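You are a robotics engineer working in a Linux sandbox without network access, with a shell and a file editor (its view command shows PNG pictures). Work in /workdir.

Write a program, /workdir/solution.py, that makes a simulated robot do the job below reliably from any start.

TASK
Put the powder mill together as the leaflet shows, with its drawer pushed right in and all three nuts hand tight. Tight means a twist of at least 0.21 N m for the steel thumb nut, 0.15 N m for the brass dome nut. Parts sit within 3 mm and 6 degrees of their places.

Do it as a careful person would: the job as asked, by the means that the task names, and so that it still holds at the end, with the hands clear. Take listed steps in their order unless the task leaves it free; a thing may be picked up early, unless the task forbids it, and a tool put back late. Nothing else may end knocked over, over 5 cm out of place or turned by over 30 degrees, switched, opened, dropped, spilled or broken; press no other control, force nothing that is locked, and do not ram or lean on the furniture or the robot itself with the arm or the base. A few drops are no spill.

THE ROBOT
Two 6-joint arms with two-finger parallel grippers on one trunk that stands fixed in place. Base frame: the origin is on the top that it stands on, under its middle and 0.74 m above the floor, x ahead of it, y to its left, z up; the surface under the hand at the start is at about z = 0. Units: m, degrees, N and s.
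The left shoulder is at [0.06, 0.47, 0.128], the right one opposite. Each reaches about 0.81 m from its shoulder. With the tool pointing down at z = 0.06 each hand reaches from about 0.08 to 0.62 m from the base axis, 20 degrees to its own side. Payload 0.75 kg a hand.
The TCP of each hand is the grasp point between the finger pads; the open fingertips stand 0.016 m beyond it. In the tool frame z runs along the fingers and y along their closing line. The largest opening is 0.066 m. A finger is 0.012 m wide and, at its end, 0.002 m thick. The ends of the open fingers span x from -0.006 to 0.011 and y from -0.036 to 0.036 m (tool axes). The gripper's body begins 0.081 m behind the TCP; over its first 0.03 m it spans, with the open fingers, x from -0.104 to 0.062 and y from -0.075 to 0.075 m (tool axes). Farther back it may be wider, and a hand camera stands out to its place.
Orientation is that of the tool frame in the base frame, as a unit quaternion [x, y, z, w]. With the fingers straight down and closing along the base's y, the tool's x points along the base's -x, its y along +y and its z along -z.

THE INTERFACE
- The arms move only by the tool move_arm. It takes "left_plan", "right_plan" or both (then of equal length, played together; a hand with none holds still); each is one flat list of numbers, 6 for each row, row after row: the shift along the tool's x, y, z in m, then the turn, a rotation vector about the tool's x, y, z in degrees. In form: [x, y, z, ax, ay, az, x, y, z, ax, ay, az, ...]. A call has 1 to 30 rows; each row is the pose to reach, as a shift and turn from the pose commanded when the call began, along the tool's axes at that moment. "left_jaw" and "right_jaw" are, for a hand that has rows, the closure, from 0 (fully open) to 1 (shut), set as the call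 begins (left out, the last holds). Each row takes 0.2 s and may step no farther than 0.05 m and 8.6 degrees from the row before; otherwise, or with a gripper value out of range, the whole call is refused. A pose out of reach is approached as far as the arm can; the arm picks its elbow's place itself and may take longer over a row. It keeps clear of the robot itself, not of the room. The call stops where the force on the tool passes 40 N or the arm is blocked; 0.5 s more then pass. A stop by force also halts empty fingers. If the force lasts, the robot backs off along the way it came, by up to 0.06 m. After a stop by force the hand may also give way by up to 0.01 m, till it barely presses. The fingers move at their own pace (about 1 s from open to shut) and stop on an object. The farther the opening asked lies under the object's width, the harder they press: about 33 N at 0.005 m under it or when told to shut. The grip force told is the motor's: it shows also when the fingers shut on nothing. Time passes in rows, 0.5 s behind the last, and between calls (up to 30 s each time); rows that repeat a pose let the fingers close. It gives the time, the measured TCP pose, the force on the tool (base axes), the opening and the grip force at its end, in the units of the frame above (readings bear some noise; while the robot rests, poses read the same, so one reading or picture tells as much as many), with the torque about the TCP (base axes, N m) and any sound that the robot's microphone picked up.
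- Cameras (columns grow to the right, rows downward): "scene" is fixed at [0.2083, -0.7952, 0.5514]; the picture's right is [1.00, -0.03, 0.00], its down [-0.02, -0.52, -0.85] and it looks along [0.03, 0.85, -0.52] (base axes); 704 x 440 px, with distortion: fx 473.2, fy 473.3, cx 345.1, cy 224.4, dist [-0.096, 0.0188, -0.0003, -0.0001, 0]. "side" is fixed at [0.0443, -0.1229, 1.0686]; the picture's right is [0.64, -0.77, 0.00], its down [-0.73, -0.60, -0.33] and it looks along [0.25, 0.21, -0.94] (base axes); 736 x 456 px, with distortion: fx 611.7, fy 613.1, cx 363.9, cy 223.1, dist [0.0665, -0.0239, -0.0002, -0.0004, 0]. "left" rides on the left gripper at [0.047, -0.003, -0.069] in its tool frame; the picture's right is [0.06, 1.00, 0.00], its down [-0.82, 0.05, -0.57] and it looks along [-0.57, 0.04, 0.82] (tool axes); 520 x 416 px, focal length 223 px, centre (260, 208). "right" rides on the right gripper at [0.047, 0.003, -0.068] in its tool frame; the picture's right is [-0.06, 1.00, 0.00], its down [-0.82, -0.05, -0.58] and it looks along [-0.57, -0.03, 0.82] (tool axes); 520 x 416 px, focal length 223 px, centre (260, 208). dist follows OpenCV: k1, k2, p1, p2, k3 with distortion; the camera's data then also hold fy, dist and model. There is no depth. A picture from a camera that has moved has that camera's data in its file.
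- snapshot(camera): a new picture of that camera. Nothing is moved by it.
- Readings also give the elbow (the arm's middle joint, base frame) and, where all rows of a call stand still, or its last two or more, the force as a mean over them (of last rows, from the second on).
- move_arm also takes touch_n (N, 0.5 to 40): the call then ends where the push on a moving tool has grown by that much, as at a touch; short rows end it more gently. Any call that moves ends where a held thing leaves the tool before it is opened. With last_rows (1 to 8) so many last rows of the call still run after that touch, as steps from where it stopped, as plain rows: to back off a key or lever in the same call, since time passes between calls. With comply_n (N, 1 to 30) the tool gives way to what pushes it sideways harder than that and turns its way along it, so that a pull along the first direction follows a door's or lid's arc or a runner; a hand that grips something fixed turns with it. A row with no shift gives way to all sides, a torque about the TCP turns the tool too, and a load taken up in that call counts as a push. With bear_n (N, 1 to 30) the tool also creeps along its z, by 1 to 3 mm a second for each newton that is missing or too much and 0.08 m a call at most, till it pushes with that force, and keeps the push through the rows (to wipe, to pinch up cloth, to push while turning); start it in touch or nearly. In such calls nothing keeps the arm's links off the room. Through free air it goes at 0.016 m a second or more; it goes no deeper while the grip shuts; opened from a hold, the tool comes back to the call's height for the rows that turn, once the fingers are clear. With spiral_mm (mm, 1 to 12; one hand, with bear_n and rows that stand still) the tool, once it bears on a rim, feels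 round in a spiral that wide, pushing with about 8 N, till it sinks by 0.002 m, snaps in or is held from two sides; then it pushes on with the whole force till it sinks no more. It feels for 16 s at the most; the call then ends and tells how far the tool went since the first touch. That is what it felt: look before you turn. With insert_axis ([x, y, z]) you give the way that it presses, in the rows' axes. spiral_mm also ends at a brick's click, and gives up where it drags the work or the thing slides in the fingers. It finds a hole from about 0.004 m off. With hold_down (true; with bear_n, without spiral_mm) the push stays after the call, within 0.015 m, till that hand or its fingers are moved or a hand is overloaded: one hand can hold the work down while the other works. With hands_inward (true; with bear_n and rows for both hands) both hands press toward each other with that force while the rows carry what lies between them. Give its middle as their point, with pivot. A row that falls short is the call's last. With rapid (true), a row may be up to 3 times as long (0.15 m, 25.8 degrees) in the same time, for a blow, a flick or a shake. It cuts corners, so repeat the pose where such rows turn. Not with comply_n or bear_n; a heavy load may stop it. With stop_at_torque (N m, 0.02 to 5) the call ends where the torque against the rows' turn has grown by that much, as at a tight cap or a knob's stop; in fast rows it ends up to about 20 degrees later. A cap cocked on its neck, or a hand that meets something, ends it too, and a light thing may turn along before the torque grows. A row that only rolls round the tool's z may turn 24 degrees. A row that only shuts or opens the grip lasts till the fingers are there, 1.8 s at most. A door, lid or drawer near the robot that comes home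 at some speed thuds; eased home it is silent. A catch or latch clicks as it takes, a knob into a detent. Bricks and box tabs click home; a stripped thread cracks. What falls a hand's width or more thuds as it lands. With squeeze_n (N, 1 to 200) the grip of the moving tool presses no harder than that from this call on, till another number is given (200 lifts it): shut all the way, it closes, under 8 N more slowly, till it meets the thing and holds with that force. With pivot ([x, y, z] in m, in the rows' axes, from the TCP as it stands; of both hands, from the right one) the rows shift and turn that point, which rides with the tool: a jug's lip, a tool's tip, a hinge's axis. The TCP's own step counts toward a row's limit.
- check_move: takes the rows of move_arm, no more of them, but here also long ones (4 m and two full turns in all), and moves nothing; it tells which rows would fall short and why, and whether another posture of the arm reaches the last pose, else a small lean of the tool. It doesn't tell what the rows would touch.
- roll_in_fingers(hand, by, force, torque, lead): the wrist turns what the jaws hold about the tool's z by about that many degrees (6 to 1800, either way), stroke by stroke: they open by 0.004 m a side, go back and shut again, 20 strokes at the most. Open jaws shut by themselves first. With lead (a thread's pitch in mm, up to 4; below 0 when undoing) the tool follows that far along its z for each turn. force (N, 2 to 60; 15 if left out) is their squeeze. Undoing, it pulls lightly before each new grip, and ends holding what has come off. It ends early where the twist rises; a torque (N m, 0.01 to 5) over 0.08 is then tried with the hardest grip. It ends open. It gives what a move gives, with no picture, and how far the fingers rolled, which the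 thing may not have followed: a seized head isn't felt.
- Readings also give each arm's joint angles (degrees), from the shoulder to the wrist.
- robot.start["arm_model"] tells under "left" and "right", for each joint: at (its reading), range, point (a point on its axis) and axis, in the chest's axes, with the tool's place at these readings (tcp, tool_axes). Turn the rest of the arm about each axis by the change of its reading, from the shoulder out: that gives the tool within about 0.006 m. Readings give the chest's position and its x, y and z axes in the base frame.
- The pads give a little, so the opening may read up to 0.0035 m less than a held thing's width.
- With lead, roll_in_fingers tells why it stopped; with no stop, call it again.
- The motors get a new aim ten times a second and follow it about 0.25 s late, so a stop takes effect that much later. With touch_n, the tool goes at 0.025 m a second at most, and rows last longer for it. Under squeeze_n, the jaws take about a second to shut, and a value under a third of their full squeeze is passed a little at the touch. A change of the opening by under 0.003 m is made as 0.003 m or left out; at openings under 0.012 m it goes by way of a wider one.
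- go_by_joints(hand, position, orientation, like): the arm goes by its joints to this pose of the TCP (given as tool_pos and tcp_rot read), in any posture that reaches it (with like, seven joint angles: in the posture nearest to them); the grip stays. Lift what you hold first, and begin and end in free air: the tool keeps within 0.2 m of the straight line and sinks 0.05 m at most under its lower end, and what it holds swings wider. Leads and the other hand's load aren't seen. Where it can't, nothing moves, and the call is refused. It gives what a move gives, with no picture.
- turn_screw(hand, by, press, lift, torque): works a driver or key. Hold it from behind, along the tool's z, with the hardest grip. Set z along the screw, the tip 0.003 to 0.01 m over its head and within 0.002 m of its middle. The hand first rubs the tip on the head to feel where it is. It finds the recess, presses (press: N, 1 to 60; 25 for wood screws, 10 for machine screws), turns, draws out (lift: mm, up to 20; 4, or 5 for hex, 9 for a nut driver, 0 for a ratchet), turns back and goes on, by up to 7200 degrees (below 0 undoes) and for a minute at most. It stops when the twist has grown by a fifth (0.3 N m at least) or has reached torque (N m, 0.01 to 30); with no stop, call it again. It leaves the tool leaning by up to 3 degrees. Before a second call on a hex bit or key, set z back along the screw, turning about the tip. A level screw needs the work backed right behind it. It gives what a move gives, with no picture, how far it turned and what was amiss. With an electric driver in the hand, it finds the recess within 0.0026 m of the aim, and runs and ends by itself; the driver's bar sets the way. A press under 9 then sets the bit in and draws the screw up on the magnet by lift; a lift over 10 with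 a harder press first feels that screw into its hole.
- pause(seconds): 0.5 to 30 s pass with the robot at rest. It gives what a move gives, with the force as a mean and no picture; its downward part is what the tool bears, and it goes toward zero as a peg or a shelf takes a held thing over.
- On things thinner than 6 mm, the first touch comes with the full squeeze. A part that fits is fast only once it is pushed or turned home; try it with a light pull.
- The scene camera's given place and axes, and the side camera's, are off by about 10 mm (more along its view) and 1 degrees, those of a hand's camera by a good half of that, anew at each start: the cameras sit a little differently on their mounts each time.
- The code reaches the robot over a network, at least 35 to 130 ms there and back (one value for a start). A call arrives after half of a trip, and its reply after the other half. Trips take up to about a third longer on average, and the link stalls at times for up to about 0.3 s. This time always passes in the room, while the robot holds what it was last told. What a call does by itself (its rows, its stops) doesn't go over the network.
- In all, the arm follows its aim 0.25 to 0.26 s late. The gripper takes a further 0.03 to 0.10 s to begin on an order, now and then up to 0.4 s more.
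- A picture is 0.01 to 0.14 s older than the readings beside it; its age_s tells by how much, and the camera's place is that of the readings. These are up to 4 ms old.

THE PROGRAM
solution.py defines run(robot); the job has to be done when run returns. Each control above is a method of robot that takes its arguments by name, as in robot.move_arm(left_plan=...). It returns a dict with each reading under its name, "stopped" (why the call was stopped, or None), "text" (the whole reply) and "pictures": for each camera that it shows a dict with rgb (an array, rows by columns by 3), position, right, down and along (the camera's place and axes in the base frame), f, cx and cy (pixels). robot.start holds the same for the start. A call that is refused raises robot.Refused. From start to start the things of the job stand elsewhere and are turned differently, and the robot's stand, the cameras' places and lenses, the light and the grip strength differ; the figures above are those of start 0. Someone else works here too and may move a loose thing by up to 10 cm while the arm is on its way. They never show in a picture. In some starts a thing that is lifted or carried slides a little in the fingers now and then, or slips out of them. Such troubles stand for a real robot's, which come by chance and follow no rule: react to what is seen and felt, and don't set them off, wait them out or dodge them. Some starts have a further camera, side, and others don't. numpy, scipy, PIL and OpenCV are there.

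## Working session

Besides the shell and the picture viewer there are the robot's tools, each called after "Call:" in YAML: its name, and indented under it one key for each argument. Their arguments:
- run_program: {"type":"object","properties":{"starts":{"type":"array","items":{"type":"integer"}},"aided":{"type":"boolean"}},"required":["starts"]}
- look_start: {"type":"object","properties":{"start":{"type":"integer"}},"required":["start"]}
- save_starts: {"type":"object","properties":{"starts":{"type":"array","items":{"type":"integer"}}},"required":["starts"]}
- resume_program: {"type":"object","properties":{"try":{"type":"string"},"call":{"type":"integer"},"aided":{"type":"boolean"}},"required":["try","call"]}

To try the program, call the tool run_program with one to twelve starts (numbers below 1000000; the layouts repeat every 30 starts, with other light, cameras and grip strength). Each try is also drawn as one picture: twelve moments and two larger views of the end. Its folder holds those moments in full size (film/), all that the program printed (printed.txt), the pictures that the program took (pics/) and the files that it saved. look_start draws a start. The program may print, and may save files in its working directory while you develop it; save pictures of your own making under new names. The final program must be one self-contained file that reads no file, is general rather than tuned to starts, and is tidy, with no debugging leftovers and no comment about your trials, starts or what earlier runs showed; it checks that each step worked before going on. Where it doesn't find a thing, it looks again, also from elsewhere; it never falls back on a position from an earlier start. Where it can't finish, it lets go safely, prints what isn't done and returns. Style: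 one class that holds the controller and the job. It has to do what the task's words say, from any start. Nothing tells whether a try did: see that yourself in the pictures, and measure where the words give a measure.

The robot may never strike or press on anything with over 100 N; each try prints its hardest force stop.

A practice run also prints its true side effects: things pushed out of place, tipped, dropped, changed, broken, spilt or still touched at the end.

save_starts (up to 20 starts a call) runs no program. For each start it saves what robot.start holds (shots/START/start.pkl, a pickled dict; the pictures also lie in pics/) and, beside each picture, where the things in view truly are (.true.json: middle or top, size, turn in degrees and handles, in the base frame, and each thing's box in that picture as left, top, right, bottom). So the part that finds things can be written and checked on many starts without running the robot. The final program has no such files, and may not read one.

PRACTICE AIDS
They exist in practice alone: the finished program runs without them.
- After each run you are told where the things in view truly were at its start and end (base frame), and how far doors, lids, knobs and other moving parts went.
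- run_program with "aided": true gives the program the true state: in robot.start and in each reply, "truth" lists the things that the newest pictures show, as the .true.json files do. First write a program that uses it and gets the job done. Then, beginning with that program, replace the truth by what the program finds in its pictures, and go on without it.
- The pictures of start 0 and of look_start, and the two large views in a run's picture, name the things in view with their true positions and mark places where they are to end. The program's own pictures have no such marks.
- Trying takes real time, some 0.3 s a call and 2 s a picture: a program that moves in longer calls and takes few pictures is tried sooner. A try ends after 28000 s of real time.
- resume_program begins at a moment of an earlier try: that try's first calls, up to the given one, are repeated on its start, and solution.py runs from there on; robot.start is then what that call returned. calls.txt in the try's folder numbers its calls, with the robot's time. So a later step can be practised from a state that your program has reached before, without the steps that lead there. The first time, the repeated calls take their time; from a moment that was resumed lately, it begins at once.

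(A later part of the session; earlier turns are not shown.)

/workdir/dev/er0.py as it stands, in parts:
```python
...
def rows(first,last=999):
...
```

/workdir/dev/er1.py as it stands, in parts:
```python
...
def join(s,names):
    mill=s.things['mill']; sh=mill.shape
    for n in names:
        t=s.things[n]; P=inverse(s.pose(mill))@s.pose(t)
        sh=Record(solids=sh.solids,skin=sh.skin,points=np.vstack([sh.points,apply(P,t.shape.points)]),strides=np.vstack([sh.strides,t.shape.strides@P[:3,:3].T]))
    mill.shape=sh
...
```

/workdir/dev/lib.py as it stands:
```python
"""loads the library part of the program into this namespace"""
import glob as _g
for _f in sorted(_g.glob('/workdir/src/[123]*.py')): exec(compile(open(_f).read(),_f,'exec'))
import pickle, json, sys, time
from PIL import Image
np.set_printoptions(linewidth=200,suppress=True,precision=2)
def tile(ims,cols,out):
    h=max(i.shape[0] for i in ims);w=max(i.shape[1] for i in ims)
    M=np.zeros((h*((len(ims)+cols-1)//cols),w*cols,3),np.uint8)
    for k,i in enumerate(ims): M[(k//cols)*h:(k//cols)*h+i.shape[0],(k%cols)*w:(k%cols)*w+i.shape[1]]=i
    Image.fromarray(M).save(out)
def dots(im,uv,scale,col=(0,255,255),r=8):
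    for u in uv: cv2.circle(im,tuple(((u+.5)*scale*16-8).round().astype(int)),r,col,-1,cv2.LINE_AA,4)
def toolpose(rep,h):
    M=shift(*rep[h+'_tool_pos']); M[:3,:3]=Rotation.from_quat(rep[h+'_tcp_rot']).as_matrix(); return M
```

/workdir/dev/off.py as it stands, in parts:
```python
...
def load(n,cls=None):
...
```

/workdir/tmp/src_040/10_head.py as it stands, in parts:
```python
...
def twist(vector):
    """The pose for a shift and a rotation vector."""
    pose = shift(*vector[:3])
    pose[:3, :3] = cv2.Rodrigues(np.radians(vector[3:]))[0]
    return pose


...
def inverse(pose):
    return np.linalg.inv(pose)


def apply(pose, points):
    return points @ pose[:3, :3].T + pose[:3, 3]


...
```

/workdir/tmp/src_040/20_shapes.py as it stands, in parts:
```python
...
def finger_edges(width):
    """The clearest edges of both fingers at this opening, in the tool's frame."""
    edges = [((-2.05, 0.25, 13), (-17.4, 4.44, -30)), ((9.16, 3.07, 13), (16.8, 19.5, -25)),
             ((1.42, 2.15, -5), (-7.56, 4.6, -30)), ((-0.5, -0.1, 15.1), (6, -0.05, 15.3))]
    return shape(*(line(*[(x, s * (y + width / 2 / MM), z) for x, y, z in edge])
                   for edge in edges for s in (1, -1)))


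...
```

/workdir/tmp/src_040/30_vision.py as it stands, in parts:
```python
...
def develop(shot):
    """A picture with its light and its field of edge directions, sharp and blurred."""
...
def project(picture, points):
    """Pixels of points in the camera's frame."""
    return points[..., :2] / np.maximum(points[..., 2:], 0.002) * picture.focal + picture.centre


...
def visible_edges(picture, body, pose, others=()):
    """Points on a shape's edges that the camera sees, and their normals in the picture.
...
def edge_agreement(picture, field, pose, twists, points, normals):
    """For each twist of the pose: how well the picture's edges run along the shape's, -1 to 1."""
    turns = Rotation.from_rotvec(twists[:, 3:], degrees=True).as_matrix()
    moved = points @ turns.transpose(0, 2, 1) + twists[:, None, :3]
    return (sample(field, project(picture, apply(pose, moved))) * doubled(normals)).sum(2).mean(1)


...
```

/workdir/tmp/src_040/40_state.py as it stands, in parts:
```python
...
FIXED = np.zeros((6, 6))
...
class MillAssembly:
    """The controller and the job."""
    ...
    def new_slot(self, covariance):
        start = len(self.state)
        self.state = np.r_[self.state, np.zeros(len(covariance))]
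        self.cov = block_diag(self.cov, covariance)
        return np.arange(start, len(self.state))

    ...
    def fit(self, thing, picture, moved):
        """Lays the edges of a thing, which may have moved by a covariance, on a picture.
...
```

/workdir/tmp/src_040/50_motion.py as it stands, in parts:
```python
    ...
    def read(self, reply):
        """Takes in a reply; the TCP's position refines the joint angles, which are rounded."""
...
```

```bash
cd /workdir/dev; cat > mc1.py <<'E'
"""mount calibration of runs: values and overlay of finger edges on first picture and on a picture with shut/narrow fingers"""
from lib import *
import glob
U=np.array([1000,1000,1000,1,1,1.])
for d in sorted(glob.glob('/workdir/runs/04[1]_*')+glob.glob('/workdir/runs/039_*')):
    try: c=pickle.load(open(d+'/ck_01.pkl','rb'))
    except Exception as e: continue
    last=sorted(glob.glob(d+'/ck_*.pkl'))[-1]; c2=pickle.load(open(last,'rb'))
    for a in c['arms']:
        print(d[-12:],a.name[0],c['state'][a.camera.slot]*U,'sd',np.sqrt(np.diag(c['cov'])[a.camera.slot])*U,'end',(c2['state'][a.camera.slot]-c['state'][a.camera.slot])*U,'off',c2['state'][a.slot[6:12]].round(1))
E
python mc1.py
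```

```text
/039_start80 l [-4.    2.13  5.38  0.16 -0.06  0.28] sd [0.36 0.28 0.22 0.17 0.22 0.11] end [0. 0. 0. 0. 0. 0.] off [0. 0. 0. 0. 0. 0.]
/039_start80 r [ 8.29  1.72 -6.26  0.27 -0.12 -0.13] sd [0.43 0.33 0.26 0.2  0.24 0.12] end [0. 0. 0. 0. 0. 0.] off [0. 0. 0. 0. 0. 0.]
/039_start81 l [-1.07  5.15 -5.94 -0.01  0.03 -0.2 ] sd [0.41 0.33 0.24 0.2  0.23 0.12] end [ 0.06 -0.01  0.02 -0.03 -0.05 -0.01] off [-0.4 -0.3  0.2  2.4 -2.2 -2.5]
/039_start81 r [ 0.04 -5.16  0.25  0.34 -0.19  0.11] sd [0.42 0.3  0.24 0.19 0.25 0.11] end [-0.32 -0.28  0.5  -0.1   0.22  0.07] off [ 0.5 -0.1 -0.4 -2.7 -0.1  0.7]
/039_start82 l [3.05 1.04 2.49 0.41 0.12 0.44] sd [0.38 0.29 0.23 0.18 0.23 0.11] end [ 0.21  0.03  0.33  0.09 -0.13 -0.04] off [ 1.2  0.2 -0.7 -3.   0.3  1.9]
/039_start82 r [-0.85  0.15 -9.99  0.25 -0.4   0.3 ] sd [0.46 0.35 0.25 0.21 0.25 0.12] end [-0.2  -0.16  0.49 -0.03  0.08  0.02] off [ 1.4 -0.3 -0.2 -5.2  0.1  3. ]
/039_start83 l [ 4.17  1.05 -5.16 -0.36  0.49  0.18] sd [0.43 0.33 0.25 0.2  0.24 0.12] end [ 0.1  -0.04  0.19 -0.01 -0.08  0.03] off [ 0.7  0.  -0.  -0.8 -1.   1.5]
/039_start83 r [-0.42  5.77 -0.64  0.3  -0.04 -0.01] sd [0.36 0.3  0.23 0.19 0.21 0.11] end [-0.15 -0.01  0.25  0.1   0.06  0.  ] off [-1.4 -0.1  0.3  2.8  0.6 -0.2]
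/039_start84 l [-4.21  0.94 13.23  0.11  0.62  0.18] sd [0.32 0.27 0.22 0.18 0.2  0.11] end [-0.01 -0.04 -0.03 -0.03 -0.04 -0.02] off [-0.3  0.1 -0.4  0.7 -0.3  1.1]
/039_start84 r [-2.67  2.35 -6.77  0.19 -0.21 -0.69] sd [0.44 0.33 0.25 0.2  0.25 0.12] end [-0.17 -0.18  0.44 -0.08  0.08  0.04] off [ 0.5 -0.1 -0.  -1.7 -0.8  0.1]
/039_start85 l [ 1.63 -5.52 -6.96 -0.2  -0.22 -0.12] sd [0.48 0.34 0.25 0.21 0.26 0.12] end [ 0.35 -0.32  0.19 -0.18 -0.11 -0.03] off [-0.9 -0.  -0.2  2.7  0.3 -0.2]
/039_start85 r [ 1.66 -3.77 -7.58 -0.05 -0.07 -0.07] sd [0.45 0.34 0.25 0.21 0.25 0.12] end [-0.33 -0.43  0.14 -0.22  0.18  0.01] off [ 1.   0.1 -0.2 -3.  -0.3 -0.9]
/039_start86 l [-6.59 -8.77 12.41 -0.04 -0.24 -0.21] sd [0.35 0.26 0.23 0.18 0.22 0.11] end [-0.15 -0.32  0.05 -0.26  0.06 -0.04] off [-0.3 -0.5  0.6  2.9 -2.6  3.7]
/039_start86 r [ 6.3  -0.9  -3.33  0.38  0.06 -0.84] sd [0.44 0.34 0.25 0.21 0.25 0.12] end [ 0.04 -0.21  0.39 -0.08 -0.   -0.03] off [-1.1 -0.4  0.3  1.9  0.5 -1.5]
/039_start87 l [ -0.62   3.98 -11.57   0.31  -0.1    0.14] sd [0.46 0.36 0.25 0.21 0.24 0.12] end [ 0.04  0.06  0.44 -0.   -0.04 -0.05] off [-0.4  0.2 -0.1  2.7  0.4  2. ]
/039_start87 r [ -0.06  -1.16 -11.86   0.32  -0.24  -0.55] sd [0.5  0.37 0.26 0.22 0.27 0.12] end [-0.2  -0.18  0.46 -0.1   0.1  -0.01] off [-1.2  0.1  0.6  3.4  1.  -1.9]
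/039_start88 l [ 1.69  2.38  6.63 -0.39 -0.1  -0.34] sd [0.35 0.28 0.22 0.18 0.21 0.11] end [ 0.29 -0.19  0.23 -0.06 -0.16  0.  ] off [ 0.1 -0.2  0.  -0.7 -1.1 -3. ]
/039_start88 r [-3.71 -1.04  6.1   0.54 -0.29  0.42] sd [0.34 0.28 0.22 0.18 0.21 0.11] end [-0.3  -0.17  0.34 -0.09  0.23  0.08] off [ 0.4 -0.  -0.3 -1.4 -0.5  5. ]
/039_start89 l [ 0.17 -3.18  4.04  0.12  0.02  0.29] sd [0.39 0.29 0.23 0.18 0.23 0.11] end [ 0.02 -0.09  0.02 -0.05 -0.02  0.  ] off [ 0.9  0.5 -0.6 -2.1 -0.8 -1.1]
/039_start89 r [  0.53  -9.16 -16.43   0.38   0.17  -0.12] sd [0.59 0.39 0.27 0.23 0.3  0.13] end [-0.61 -0.17  0.45 -0.06  0.31  0.02] off [-0.5 -0.4 -0.2  0.7  0.4 -1.9]
/039_start92 l [ 0.04  3.45 -6.96  0.06  0.95 -0.16] sd [0.42 0.34 0.24 0.2  0.23 0.12] end [-0.26 -0.32  0.05 -0.15  0.2   0.07] off [-0.4  0.1  0.4  1.4 -0.9  0.5]
/039_start92 r [  8.36  -8.59 -12.59   0.32  -0.24  -0.09] sd [0.51 0.37 0.28 0.22 0.27 0.12] end [0.09 0.11 0.27 0.02 0.   0.01] off [-1.4 -0.  -0.5  3.9  0.9  0.4]
/039_start93 l [-1.04  3.11  2.16  0.06  0.43  0.64] sd [0.36 0.29 0.23 0.18 0.22 0.11] end [-0.01  0.    0.12 -0.02 -0.05  0.03] off [ 1.5  0.2 -0.5 -3.5 -0.3 -2.8]
/039_start93 r [ 4.87 -2.13  2.82  0.08 -0.35 -0.31] sd [0.37 0.28 0.23 0.18 0.22 0.11] end [-0.08 -0.19  0.27 -0.1  -0.01 -0.04] off [ 0.1  0.2 -0.3 -1.7  2.1 -2.5]
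41_start1000 l [-3.1   3.73 -6.64 -0.31  0.15 -0.24] sd [0.42 0.34 0.24 0.2  0.23 0.12] end [ 0.21 -0.42  0.2  -0.19 -0.1  -0.06] off [-0.1 -0.8  0.  -0.1 -1.6  4.1]
41_start1000 r [-4.6   1.   -5.73  0.11 -0.42  0.6 ] sd [0.43 0.33 0.25 0.2  0.24 0.12] end [-0.17 -0.26  0.17 -0.17  0.07 -0.01] off [ 0.2  0.7 -0.6 -0.4 -1.8 -0.6]
41_start1009 l [ 1.63 -4.34 -3.1   0.14  0.06 -0.18] sd [0.44 0.32 0.24 0.2  0.25 0.12] end [ 0.19 -0.01  0.12  0.02 -0.14 -0.04] off [-1.1  0.5 -0.2  3.4  0.7 -0.2]
41_start1009 r [ 3.41  2.04  3.44 -0.01 -0.44  0.55] sd [0.36 0.28 0.23 0.18 0.22 0.11] end [-0.06 -0.11  0.19  0.03  0.02 -0.01] off [ 0.3  0.6  0.  -0.8 -0.1 -0.5]
041_start101 l [-2.17  2.52  3.6   0.46 -0.12 -0.27] sd [0.35 0.29 0.22 0.18 0.21 0.11] end [ 0.2   0.14  0.06  0.05 -0.12 -0.01] off [-0.  -0.2 -0.1 -1.4 -0.5 -1.9]
041_start101 r [ 1.67  0.71  2.02 -0.32  0.01  0.43] sd [0.36 0.29 0.23 0.18 0.22 0.11] end [-0.12 -0.29  0.23 -0.23  0.1   0.02] off [ 1.3  0.2  0.  -3.1 -3.  -2.3]
041_start103 l [ 3.24  6.21 -1.03 -0.42  0.05  0.02] sd [0.37 0.31 0.23 0.19 0.21 0.11] end [-0.02 -0.38  0.56 -0.07 -0.    0.06] off [-0.7  0.3 -0.1  1.6  3.5 -1.7]
041_start103 r [-5.45 -5.78  8.97  0.04  0.17 -0.41] sd [0.35 0.27 0.23 0.18 0.22 0.11] end [-0.44 -0.15  0.41 -0.1   0.26  0.02] off [ 0.8 -0.3  0.6 -1.4  0.9 -0.7]
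041_start105 l [ 0.64  5.93  0.28  0.2  -0.13 -0.01] sd [0.37 0.3  0.23 0.18 0.22 0.11] end [ 0.17  0.06  0.01  0.04 -0.12 -0.03] off [ 1.1  0.1 -0.3 -2.5 -0.6 -0.9]
041_start105 r [  4.01  -5.05 -11.99   0.29  -1.16   1.6 ] sd [0.56 0.41 0.3  0.26 0.31 0.13] end [-0.83 -0.27  0.46 -0.26  0.2  -0.07] off [ 0.6  0.2  0.6 -1.7 -1.6 -1.4]
041_start107 l [-2.4   4.68 -6.69  0.14 -0.1  -0.61] sd [0.41 0.34 0.24 0.2  0.23 0.12] end [ 0.04 -0.04  0.11  0.05  0.03  0.05] off [ 0.5 -0.1 -0.5 -0.6 -1.5 -0.1]
041_start107 r [ 3.05  7.35  0.19 -0.18 -0.44 -0.04] sd [0.36 0.3  0.23 0.18 0.21 0.11] end [-0.25  0.03  0.25  0.04  0.16  0.04] off [ 0.1 -0.6  0.5 -1.6 -0.7 -2.3]
/041_start94 l [-0.9   3.17 -7.28 -0.13  0.17 -0.36] sd [0.43 0.34 0.24 0.2  0.24 0.12] end [ 0.04 -0.13  0.1  -0.09 -0.01 -0.01] off [-0.4  0.1 -0.2 -1.4  1.4  2.2]
/041_start94 r [ 0.67 -4.14 -0.99  0.35 -0.32 -0.31] sd [0.4  0.3  0.23 0.19 0.23 0.11] end [-0.37 -0.14  0.3  -0.11  0.22  0.04] off [ 0.8  0.  -0.4  0.1 -2.6  2.1]
/041_start95 l [ 5.1  -2.36  0.68  0.14  0.4   0.63] sd [0.4  0.3  0.24 0.19 0.23 0.11] end [-0.01 -0.25  0.17 -0.14 -0.   -0.02] off [ 0.9 -0.1 -0.2 -3.5 -0.6  1.3]
/041_start95 r [ 3.73  3.63 -9.34  0.33 -0.14  0.27] sd [0.45 0.35 0.26 0.21 0.25 0.12] end [-0.27 -0.51  0.61 -0.15  0.18  0.01] off [-0.2 -0.3  0.3  1.5 -2.3 -0.1]
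/041_start96 l [-0.42  3.11 12.96 -0.2   0.47  0.04] sd [0.31 0.27 0.21 0.17 0.2  0.11] end [ 0.19 -0.12  0.02 -0.   -0.1   0.01] off [ 0.2  0.3 -0.1 -0.6 -0.6 -0. ]
/041_start96 r [ 2.85  5.01 -5.11  0.21 -0.16 -0.58] sd [0.41 0.32 0.24 0.19 0.23 0.12] end [-0.3  -0.03  0.39  0.01  0.12 -0.01] off [-0.5 -0.   0.4  0.9 -0.5 -3.2]
/041_start97 l [-5.64  2.12 -4.31  0.38  0.3  -0.14] sd [0.41 0.33 0.24 0.2  0.23 0.12] end [-0.18 -0.06  0.12 -0.05  0.05 -0.02] off [ 0.9 -0.  -0.4  0.7 -4.5  0.3]
/041_start97 r [-0.18  0.6  -5.91  0.33 -0.2   0.05] sd [0.41 0.33 0.24 0.2  0.23 0.11] end [-0.17 -0.08  0.23  0.02  0.14  0.01] off [-0.8 -0.4  0.3 -0.2 -0.6 -1.2]
/041_start98 l [-4.15  0.11 -6.39  0.04 -0.23 -0.07] sd [0.46 0.34 0.25 0.2  0.26 0.12] end [ 0.29 -0.08  0.24 -0.05 -0.16 -0.02] off [-0.8  0.1  0.   2.  -0.8  2.7]
/041_start98 r [  1.16  -1.05 -16.65   0.14  -0.3    0.56] sd [0.51 0.38 0.26 0.22 0.26 0.12] end [-0.06 -0.27  0.16 -0.15  0.03  0.02] off [-0.8 -0.3  0.1  3.2 -1.4  1.9]
/041_start99 l [-1.05 -1.57 -2.48 -0.11  0.11 -0.28] sd [0.44 0.33 0.24 0.2  0.25 0.12] end [ 0.09 -0.35  0.6  -0.22 -0.1  -0.02] off [-0.9 -0.   0.2  3.  -1.1 -0.6]
/041_start99 r [ 4.85 -4.6   4.53  0.11 -0.12  0.36] sd [0.39 0.28 0.23 0.18 0.23 0.11] end [-0.34 -0.23  0.2  -0.19  0.15  0.03] off [-0.3  0.4 -0.1  1.9 -0.9  0.4]
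```

```bash
cd /workdir/dev; cat > mc2.py <<'E'
"""overlay of the finger edges by the calibrated mount"""
from lib import *
d='/workdir/runs/'+sys.argv[1]; c=pickle.load(open(d+'/ck_01.pkl','rb')); ims=[]
for spec in sys.argv[2:]:
    n,h=spec.split('_'); a=[a for a in c['arms'] if a.name==h][0]
    j=json.load(open(f'{d}/pics/{spec}.json')); rgb=np.array(Image.open(f'{d}/pics/{spec}.png').convert('RGB')); j['rgb']=rgb; p=develop(j)
    try: w=pickle.load(open(f'{d}/ov/{int(n):04d}.pkl','rb'))['width']
    except Exception: w=a.width
    M=inverse(a.camera.anchor@twist(c['state'][a.camera.slot]))
    im=cv2.resize(rgb[150:],None,fx=3,fy=3,interpolation=cv2.INTER_CUBIC); im=(255*(im/255)**.6).astype(np.uint8)
    dots(im,project(p,apply(M,finger_edges(w).points))-[0,150],3,r=14); ims.append(im)
tile(ims,1,'/workdir/tmp/a.png')
E
ls ../runs/041_start105/pics | grep right.png | head -20 | tr '\n' ' '; python mc2.py 041_start105 004_right 060_right
```

```text
000_right.png 004_right.png 007_right.png 009_right.png 011_right.png 014_right.png 016_right.png 018_right.png 035_right.png 037_right.png 042_right.png 044_right.png 046_right.png 062_right.png 067_right.png 069_right.png 073_right.png 082_right.png 084_right.png 086_right.png Traceback (most recent call last):
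  File "/workdir/dev/mc2.py", line 6, in <module>
    j=json.load(open(f'{d}/pics/{spec}.json')); rgb=np.array(Image.open(f'{d}/pics/{spec}.png').convert('RGB')); j['rgb']=rgb; p=develop(j)
                ~~~~^^^^^^^^^^^^^^^^^^^^^^^^^
FileNotFoundError: [Errno 2] No such file or directory: '/workdir/runs/041_start105/pics/060_right.json'
```

View /workdir/tmp/a.png

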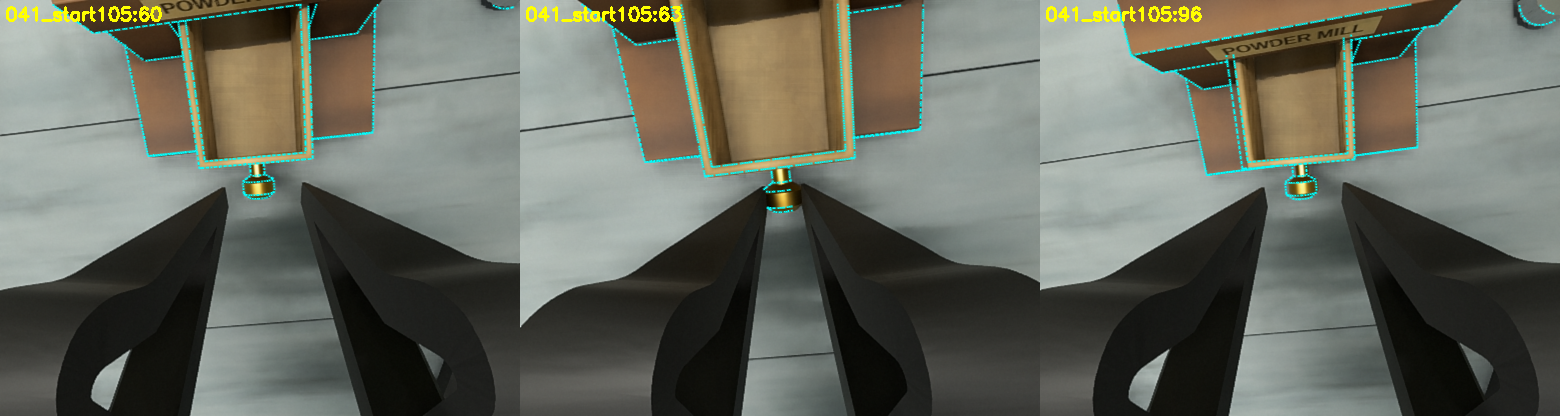

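```bash
cd /workdir/dev; cat > mc2.py <<'E'
"""overlay of the finger edges by the calibrated mount"""
from lib import *
d='/workdir/runs/'+sys.argv[1]; c=pickle.load(open(d+'/ck_01.pkl','rb')); ims=[]
for n in sys.argv[2:]:
    o=pickle.load(open(f'{d}/ov/{int(n):04d}.pkl','rb')); a=[a for a in c['arms'] if a.name==o['arm']][0]
    rgb=o['rgb']; p=develop(dict(rgb=rgb,f=o['focal'],cx=260,cy=208)); w=o['width']; print(o['arm'],w,o['focal'])
    M=inverse(a.camera.anchor@twist(c['state'][a.camera.slot]))
    im=cv2.resize(rgb[150:],None,fx=3,fy=3,interpolation=cv2.INTER_CUBIC); im=(255*(im/255)**.6).astype(np.uint8)
    dots(im,project(p,apply(M,finger_edges(w).points))-[0,150],3,r=14); ims.append(im)
tile(ims,1,'/workdir/tmp/a.png')
E
python mc2.py 041_start105 8 60
```

```text
right 0.0661 222.9
right 0.0318 222.9
```

View /workdir/tmp/a.png

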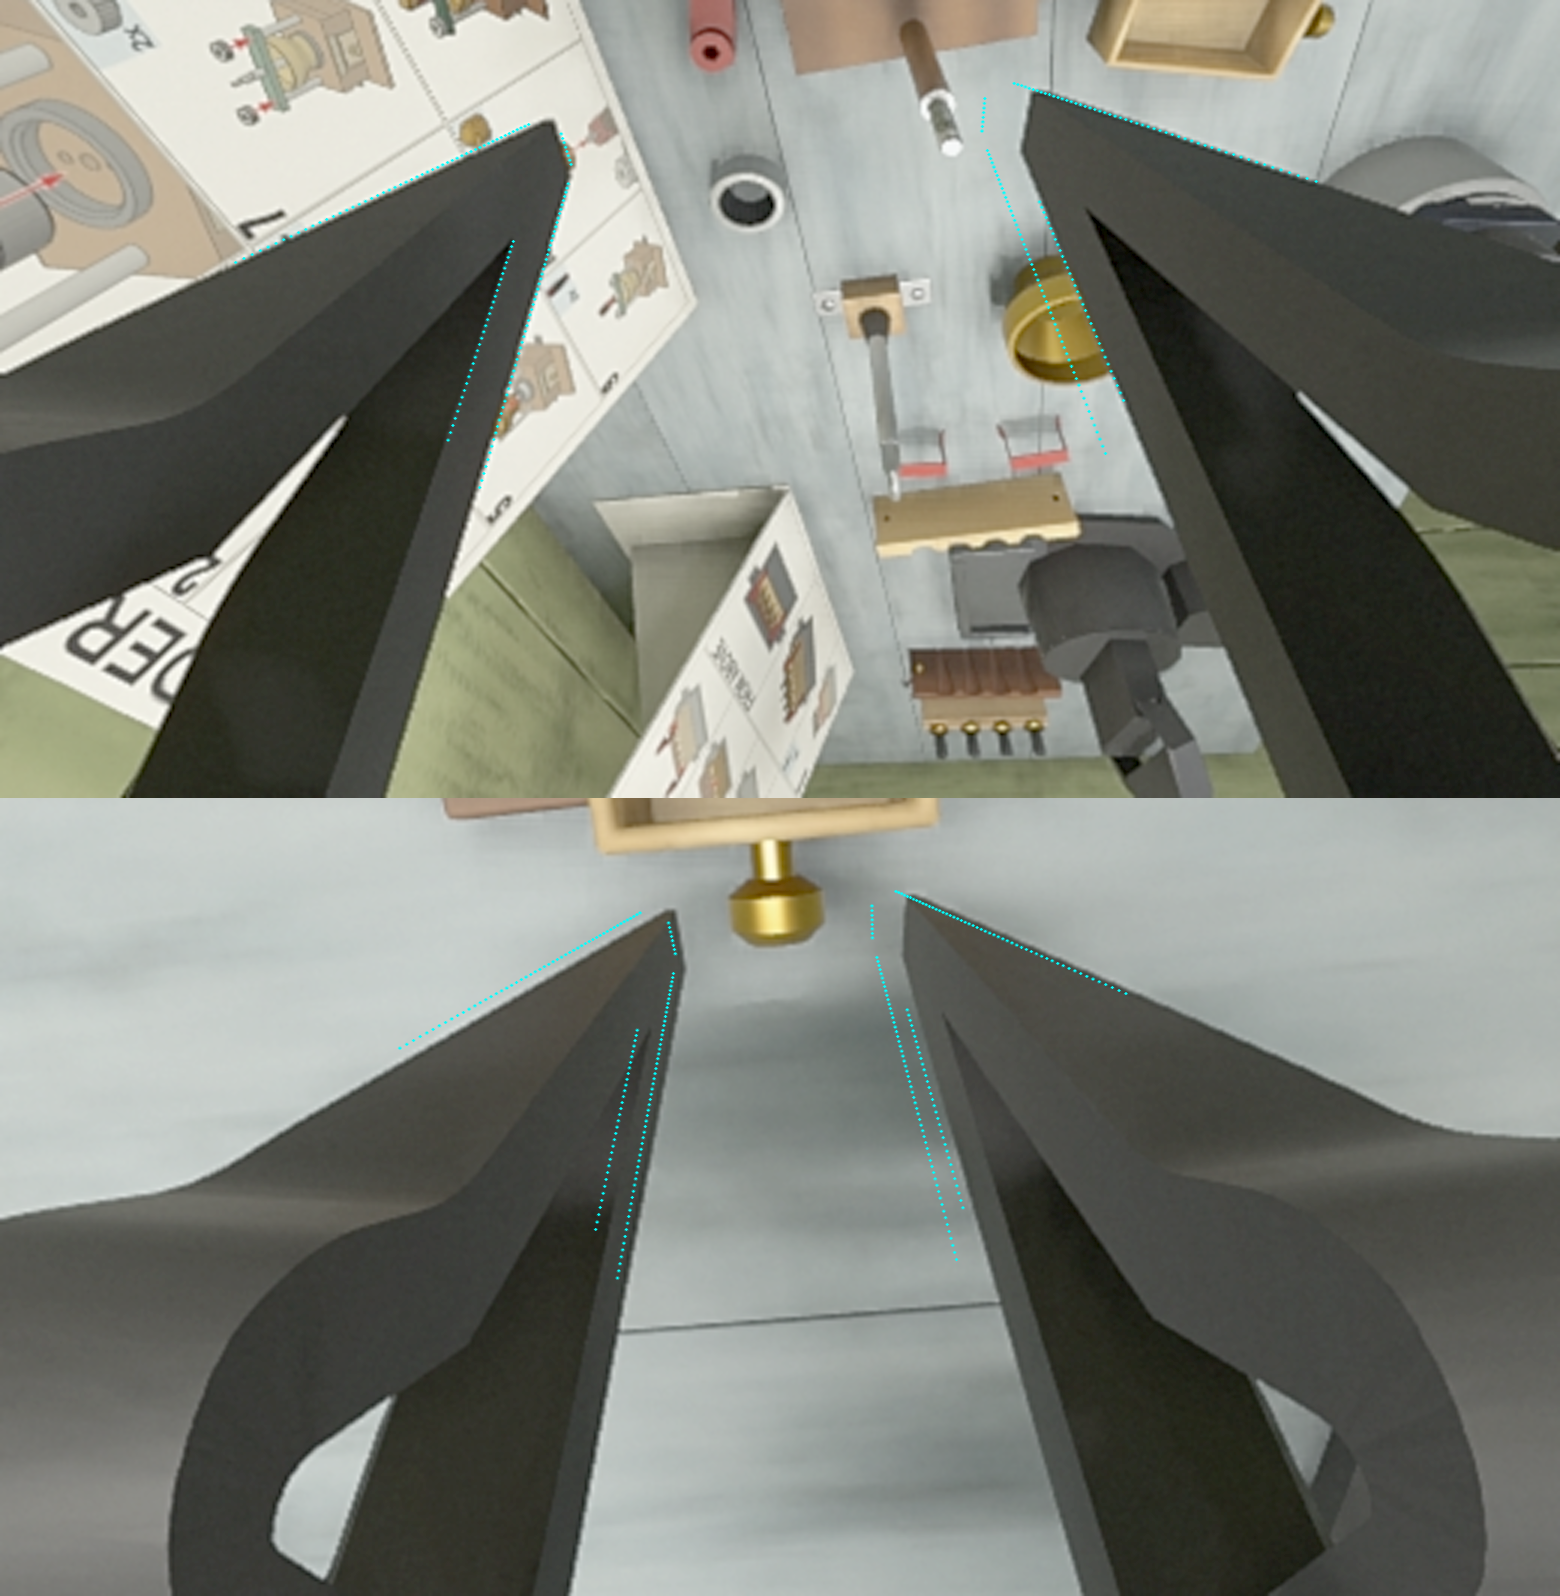

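```bash
cd /workdir/dev; ls ../shots | wc -l; ls ../runs | wc -l; nproc; cat > mc3.py <<'E'
"""distribution of finger fits on first pictures"""
import glob,sys,os,json,pickle,numpy as np
from PIL import Image
from multiprocessing import Pool
src=''.join(open(f).read() for f in sorted(glob.glob('/workdir/src/[1-9]*.py'))); G={}; exec(compile(src,'s','exec'),G); globals().update({k:v for k,v in G.items() if k[0]!='_'})
np.set_printoptions(linewidth=200,suppress=True,precision=2); U=np.array([1000,1000,1000,1,1,1.]); cv2.setNumThreads(1)
S0=pickle.load(open(sorted(glob.glob('/workdir/shots/*/start.pkl'))[0],'rb'))
def shot(f):
    j=json.load(open(f[:-3]+'json')); j['rgb']=np.array(Image.open(f).convert('RGB')); return j
def setup(f):
    m=MillAssembly(Record(start=S0)); arm=[a for a in m.arms if a.name in f.split('/')[-1]][0]
    p=develop(shot(f)); p.arm,p.width=arm,.0661; p.joints={a.name:a.joints for a in m.arms}; return m,arm,p
def one(f):
    m,arm,p=setup(f)
    fingers=Record(name='fingers',shape=finger_edges(p.width),parent=arm,anchor=np.eye(4),slot=m.new_slot(FIXED))
    F=[m.fit(fingers,p,FIXED) for _ in range(24)]
    return f,[(x.agreement,x.state[arm.camera.slot]*U) for x in F if x.agreement>-1]
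def files():
    seen={}
    for d in sorted(glob.glob('/workdir/runs/*')): 
        if os.path.exists(d+'/pics/004_right.png') and os.path.exists(d+'/pics/003_left.png'): seen[d.split('start')[-1]]=[d+'/pics/003_left.png',d+'/pics/004_right.png']
    for d in glob.glob('/workdir/shots/*'): seen.setdefault(d.split('/')[-1],[d+'/pics/000_left.png',d+'/pics/000_right.png'])
    return sum(seen.values(),[])
if __name__=='__main__':
    fs=files(); print(len(fs))
    R=Pool(os.cpu_count()).map(one,fs); pickle.dump(R,open('/workdir/tmp/mc3.pkl','wb'))
E
time OMP_NUM_THREADS=1 OPENBLAS_NUM_THREADS=1 timeout 560 python mc3.py
```

```text
50
150
2
170
real	2m41.423s
user	4m45.815s
sys	0m21.652s
```

```bash
cd /workdir/dev; cat > mc4.py <<'E'
import pickle,numpy as np
np.set_printoptions(linewidth=200,suppress=True,precision=2)
R=pickle.load(open('/workdir/tmp/mc3.pkl','rb')); rows=[]
for f,F in R:
    a=np.array([x[0] for x in F]); X=np.array([x[1] for x in F]); b=a.argmax()
    same=np.linalg.norm(X[:,:3]-X[b,:3],axis=1)<1.5
    rows.append((same.mean(),a[b],a[~same].max() if (~same).any() else 0,f[9:].replace('/pics',''),X[b]))
for r in sorted(rows,key=lambda r:r[0])[:22]: print('%.2f best %.2f other %.2f'%r[:3],r[3],r[4])
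print()
for r in sorted(rows,key=lambda r:r[1])[:12]: print('%.2f best %.2f other %.2f'%r[:3],r[3],r[4])
print()
for r in sorted(rows,key=lambda r:-r[2])[:12]: print('%.2f best %.2f other %.2f'%r[:3],r[3],r[4])
X=np.array([r[4] for r in rows]); L=np.array(['left' in r[3] for r in rows])
for m in (L,~L): print(X[m].mean(0),X[m].std(0))
print(np.percentile([r[0] for r in rows],[5,25,50,75]),np.percentile([r[1] for r in rows],[5,25,50,75]))
E
python mc4.py
```

```text
0.79 best 0.78 other 0.69 shots/2/000_right.png [-1.24  6.34 17.78 -0.4  -0.34  0.58]
0.92 best 0.88 other 0.76 shots/43/000_right.png [13.84 -5.33 10.34 -0.53 -0.03 -0.1 ]
0.96 best 0.84 other 0.66 shots/22/000_left.png [ 0.02  5.4  12.93 -0.13  0.09  0.07]
0.96 best 0.84 other 0.65 shots/10/000_left.png [-8.89 -3.14  2.39  0.06 -0.11 -0.46]
1.00 best 0.82 other 0.00 runs/038_start90/003_left.png [-1.75  2.21  3.57 -0.49  0.39 -0.31]
1.00 best 0.78 other 0.00 runs/038_start90/004_right.png [ 4.53  1.71 15.39 -0.23 -0.26 -0.4 ]
1.00 best 0.84 other 0.00 runs/039_start80/003_left.png [-4.11  2.1   4.94  0.01 -0.08  0.35]
1.00 best 0.77 other 0.00 runs/039_start80/004_right.png [ 7.99  1.87 -6.57  0.08 -0.1  -0.02]
1.00 best 0.83 other 0.00 runs/039_start81/003_left.png [-1.05  4.97 -6.12 -0.11 -0.01 -0.09]
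1.00 best 0.78 other 0.00 runs/039_start81/004_right.png [-0.19 -5.05  0.05  0.19 -0.14  0.22]
1.00 best 0.85 other 0.00 runs/039_start82/003_left.png [3.37 1.   2.39 0.44 0.11 0.58]
1.00 best 0.82 other 0.00 runs/039_start82/004_right.png [ -1.18   0.08 -10.24   0.18  -0.37   0.36]
1.00 best 0.84 other 0.00 runs/039_start83/003_left.png [ 4.07  1.18 -5.21 -0.31  0.44  0.17]
1.00 best 0.81 other 0.00 runs/039_start83/004_right.png [-0.67  5.53 -0.99  0.3  -0.06 -0.04]
1.00 best 0.82 other 0.00 runs/039_start84/003_left.png [-4.41  0.98 13.15 -0.02  0.6   0.13]
1.00 best 0.80 other 0.00 runs/039_start84/004_right.png [-2.82  2.53 -6.94  0.02 -0.21 -0.66]
1.00 best 0.85 other 0.00 runs/039_start85/003_left.png [ 2.02 -5.69 -7.29 -0.24 -0.18 -0.08]
1.00 best 0.84 other 0.00 runs/039_start85/004_right.png [ 1.44 -3.63 -8.11 -0.18 -0.03 -0.03]
1.00 best 0.86 other 0.00 runs/039_start86/003_left.png [-6.36 -8.74 12.17 -0.13 -0.22 -0.22]
1.00 best 0.69 other 0.00 runs/039_start86/004_right.png [ 6.2  -0.77 -3.82  0.25  0.1  -0.82]
1.00 best 0.85 other 0.00 runs/039_start87/003_left.png [ -0.62   3.88 -11.41   0.21  -0.06   0.18]
1.00 best 0.80 other 0.00 runs/039_start87/004_right.png [ -0.24  -1.36 -11.77   0.18  -0.18  -0.49]

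1.00 best 0.69 other 0.00 runs/039_start86/004_right.png [ 6.2  -0.77 -3.82  0.25  0.1  -0.82]
1.00 best 0.72 other 0.00 runs/040_start1005/004_right.png [ 3.74  3.81 -1.86  0.48  0.32  0.4 ]
1.00 best 0.72 other 0.00 shots/26/000_right.png [ 4.07  5.39  5.91  0.39 -0.42 -0.07]
1.00 best 0.73 other 0.00 shots/209/000_right.png [ 0.29  3.33  4.64 -0.33 -0.11 -0.26]
1.00 best 0.73 other 0.00 shots/20/000_right.png [ 1.93  4.8   5.7  -0.17  0.11  0.4 ]
1.00 best 0.74 other 0.00 shots/29/000_right.png [ 3.68 -3.71  4.95 -0.22  0.54 -0.48]
1.00 best 0.74 other 0.00 shots/16/000_right.png [ 3.58 -2.15 -4.78 -0.03  0.26  0.1 ]
1.00 best 0.75 other 0.00 runs/041_start105/004_right.png [-1.31 -7.39 -3.44  0.01  0.    0.29]
1.00 best 0.76 other 0.00 runs/040_start1008/003_left.png [ 1.31  7.79 12.67 -0.31  0.41  0.66]
1.00 best 0.76 other 0.00 shots/15/000_right.png [ -3.22  -1.02 -10.87   0.33  -0.69   0.18]
1.00 best 0.77 other 0.00 runs/040_start1002/003_left.png [-2.45  1.66  1.92 -0.42  0.34  0.01]
1.00 best 0.77 other 0.00 shots/10/000_right.png [-3.78  2.47  6.09 -0.1   0.22  0.03]

0.92 best 0.88 other 0.76 shots/43/000_right.png [13.84 -5.33 10.34 -0.53 -0.03 -0.1 ]
0.79 best 0.78 other 0.69 shots/2/000_right.png [-1.24  6.34 17.78 -0.4  -0.34  0.58]
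0.96 best 0.84 other 0.66 shots/22/000_left.png [ 0.02  5.4  12.93 -0.13  0.09  0.07]
0.96 best 0.84 other 0.65 shots/10/000_left.png [-8.89 -3.14  2.39  0.06 -0.11 -0.46]
1.00 best 0.82 other 0.00 runs/038_start90/003_left.png [-1.75  2.21  3.57 -0.49  0.39 -0.31]
1.00 best 0.78 other 0.00 runs/038_start90/004_right.png [ 4.53  1.71 15.39 -0.23 -0.26 -0.4 ]
1.00 best 0.84 other 0.00 runs/039_start80/003_left.png [-4.11  2.1   4.94  0.01 -0.08  0.35]
1.00 best 0.77 other 0.00 runs/039_start80/004_right.png [ 7.99  1.87 -6.57  0.08 -0.1  -0.02]
1.00 best 0.83 other 0.00 runs/039_start81/003_left.png [-1.05  4.97 -6.12 -0.11 -0.01 -0.09]
1.00 best 0.78 other 0.00 runs/039_start81/004_right.png [-0.19 -5.05  0.05  0.19 -0.14  0.22]
1.00 best 0.85 other 0.00 runs/039_start82/003_left.png [3.37 1.   2.39 0.44 0.11 0.58]
1.00 best 0.82 other 0.00 runs/039_start82/004_right.png [ -1.18   0.08 -10.24   0.18  -0.37   0.36]
[-0.89  1.2   0.21 -0.04  0.14 -0.01] [3.27 3.51 6.58 0.27 0.3  0.33]
[ 1.08 -0.17 -2.27 -0.01 -0.09  0.04] [3.58 3.54 7.03 0.31 0.26 0.36]
[1. 1. 1. 1.] [0.76 0.8  0.83 0.85]
```

```bash
cd /workdir/dev; cat > mc5.py <<'E'
from mc3 import *
from lib import tile,dots
f='/workdir/runs/041_start105/pics/004_right.png'; m,arm,p=setup(f); ims=[]
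for x in ([4.01,-5.05,-11.99,0.29,-1.16,1.6],[-1.31,-7.39,-3.44,0.01,0,0.29]):
    M=inverse(arm.camera.anchor@twist(np.array(x)/U)); sh=finger_edges(.0661)
    pts,nm=visible_edges(p,sh,M); print(len(pts),edge_agreement(p,p.field,M,np.zeros((1,6)),pts,nm))
    im=cv2.resize(p.rgb[150:],None,fx=2.5,fy=2.5,interpolation=cv2.INTER_CUBIC); im=(255*(im/255)**.6).astype(np.uint8)
    dots(im,project(p,apply(M,pts))-[0,150],2.5,r=14); ims.append(im)
tile(ims,1,'/workdir/tmp/a.png')
E
python mc5.py
```

```text
242 [0.76]
265 [0.75]
```

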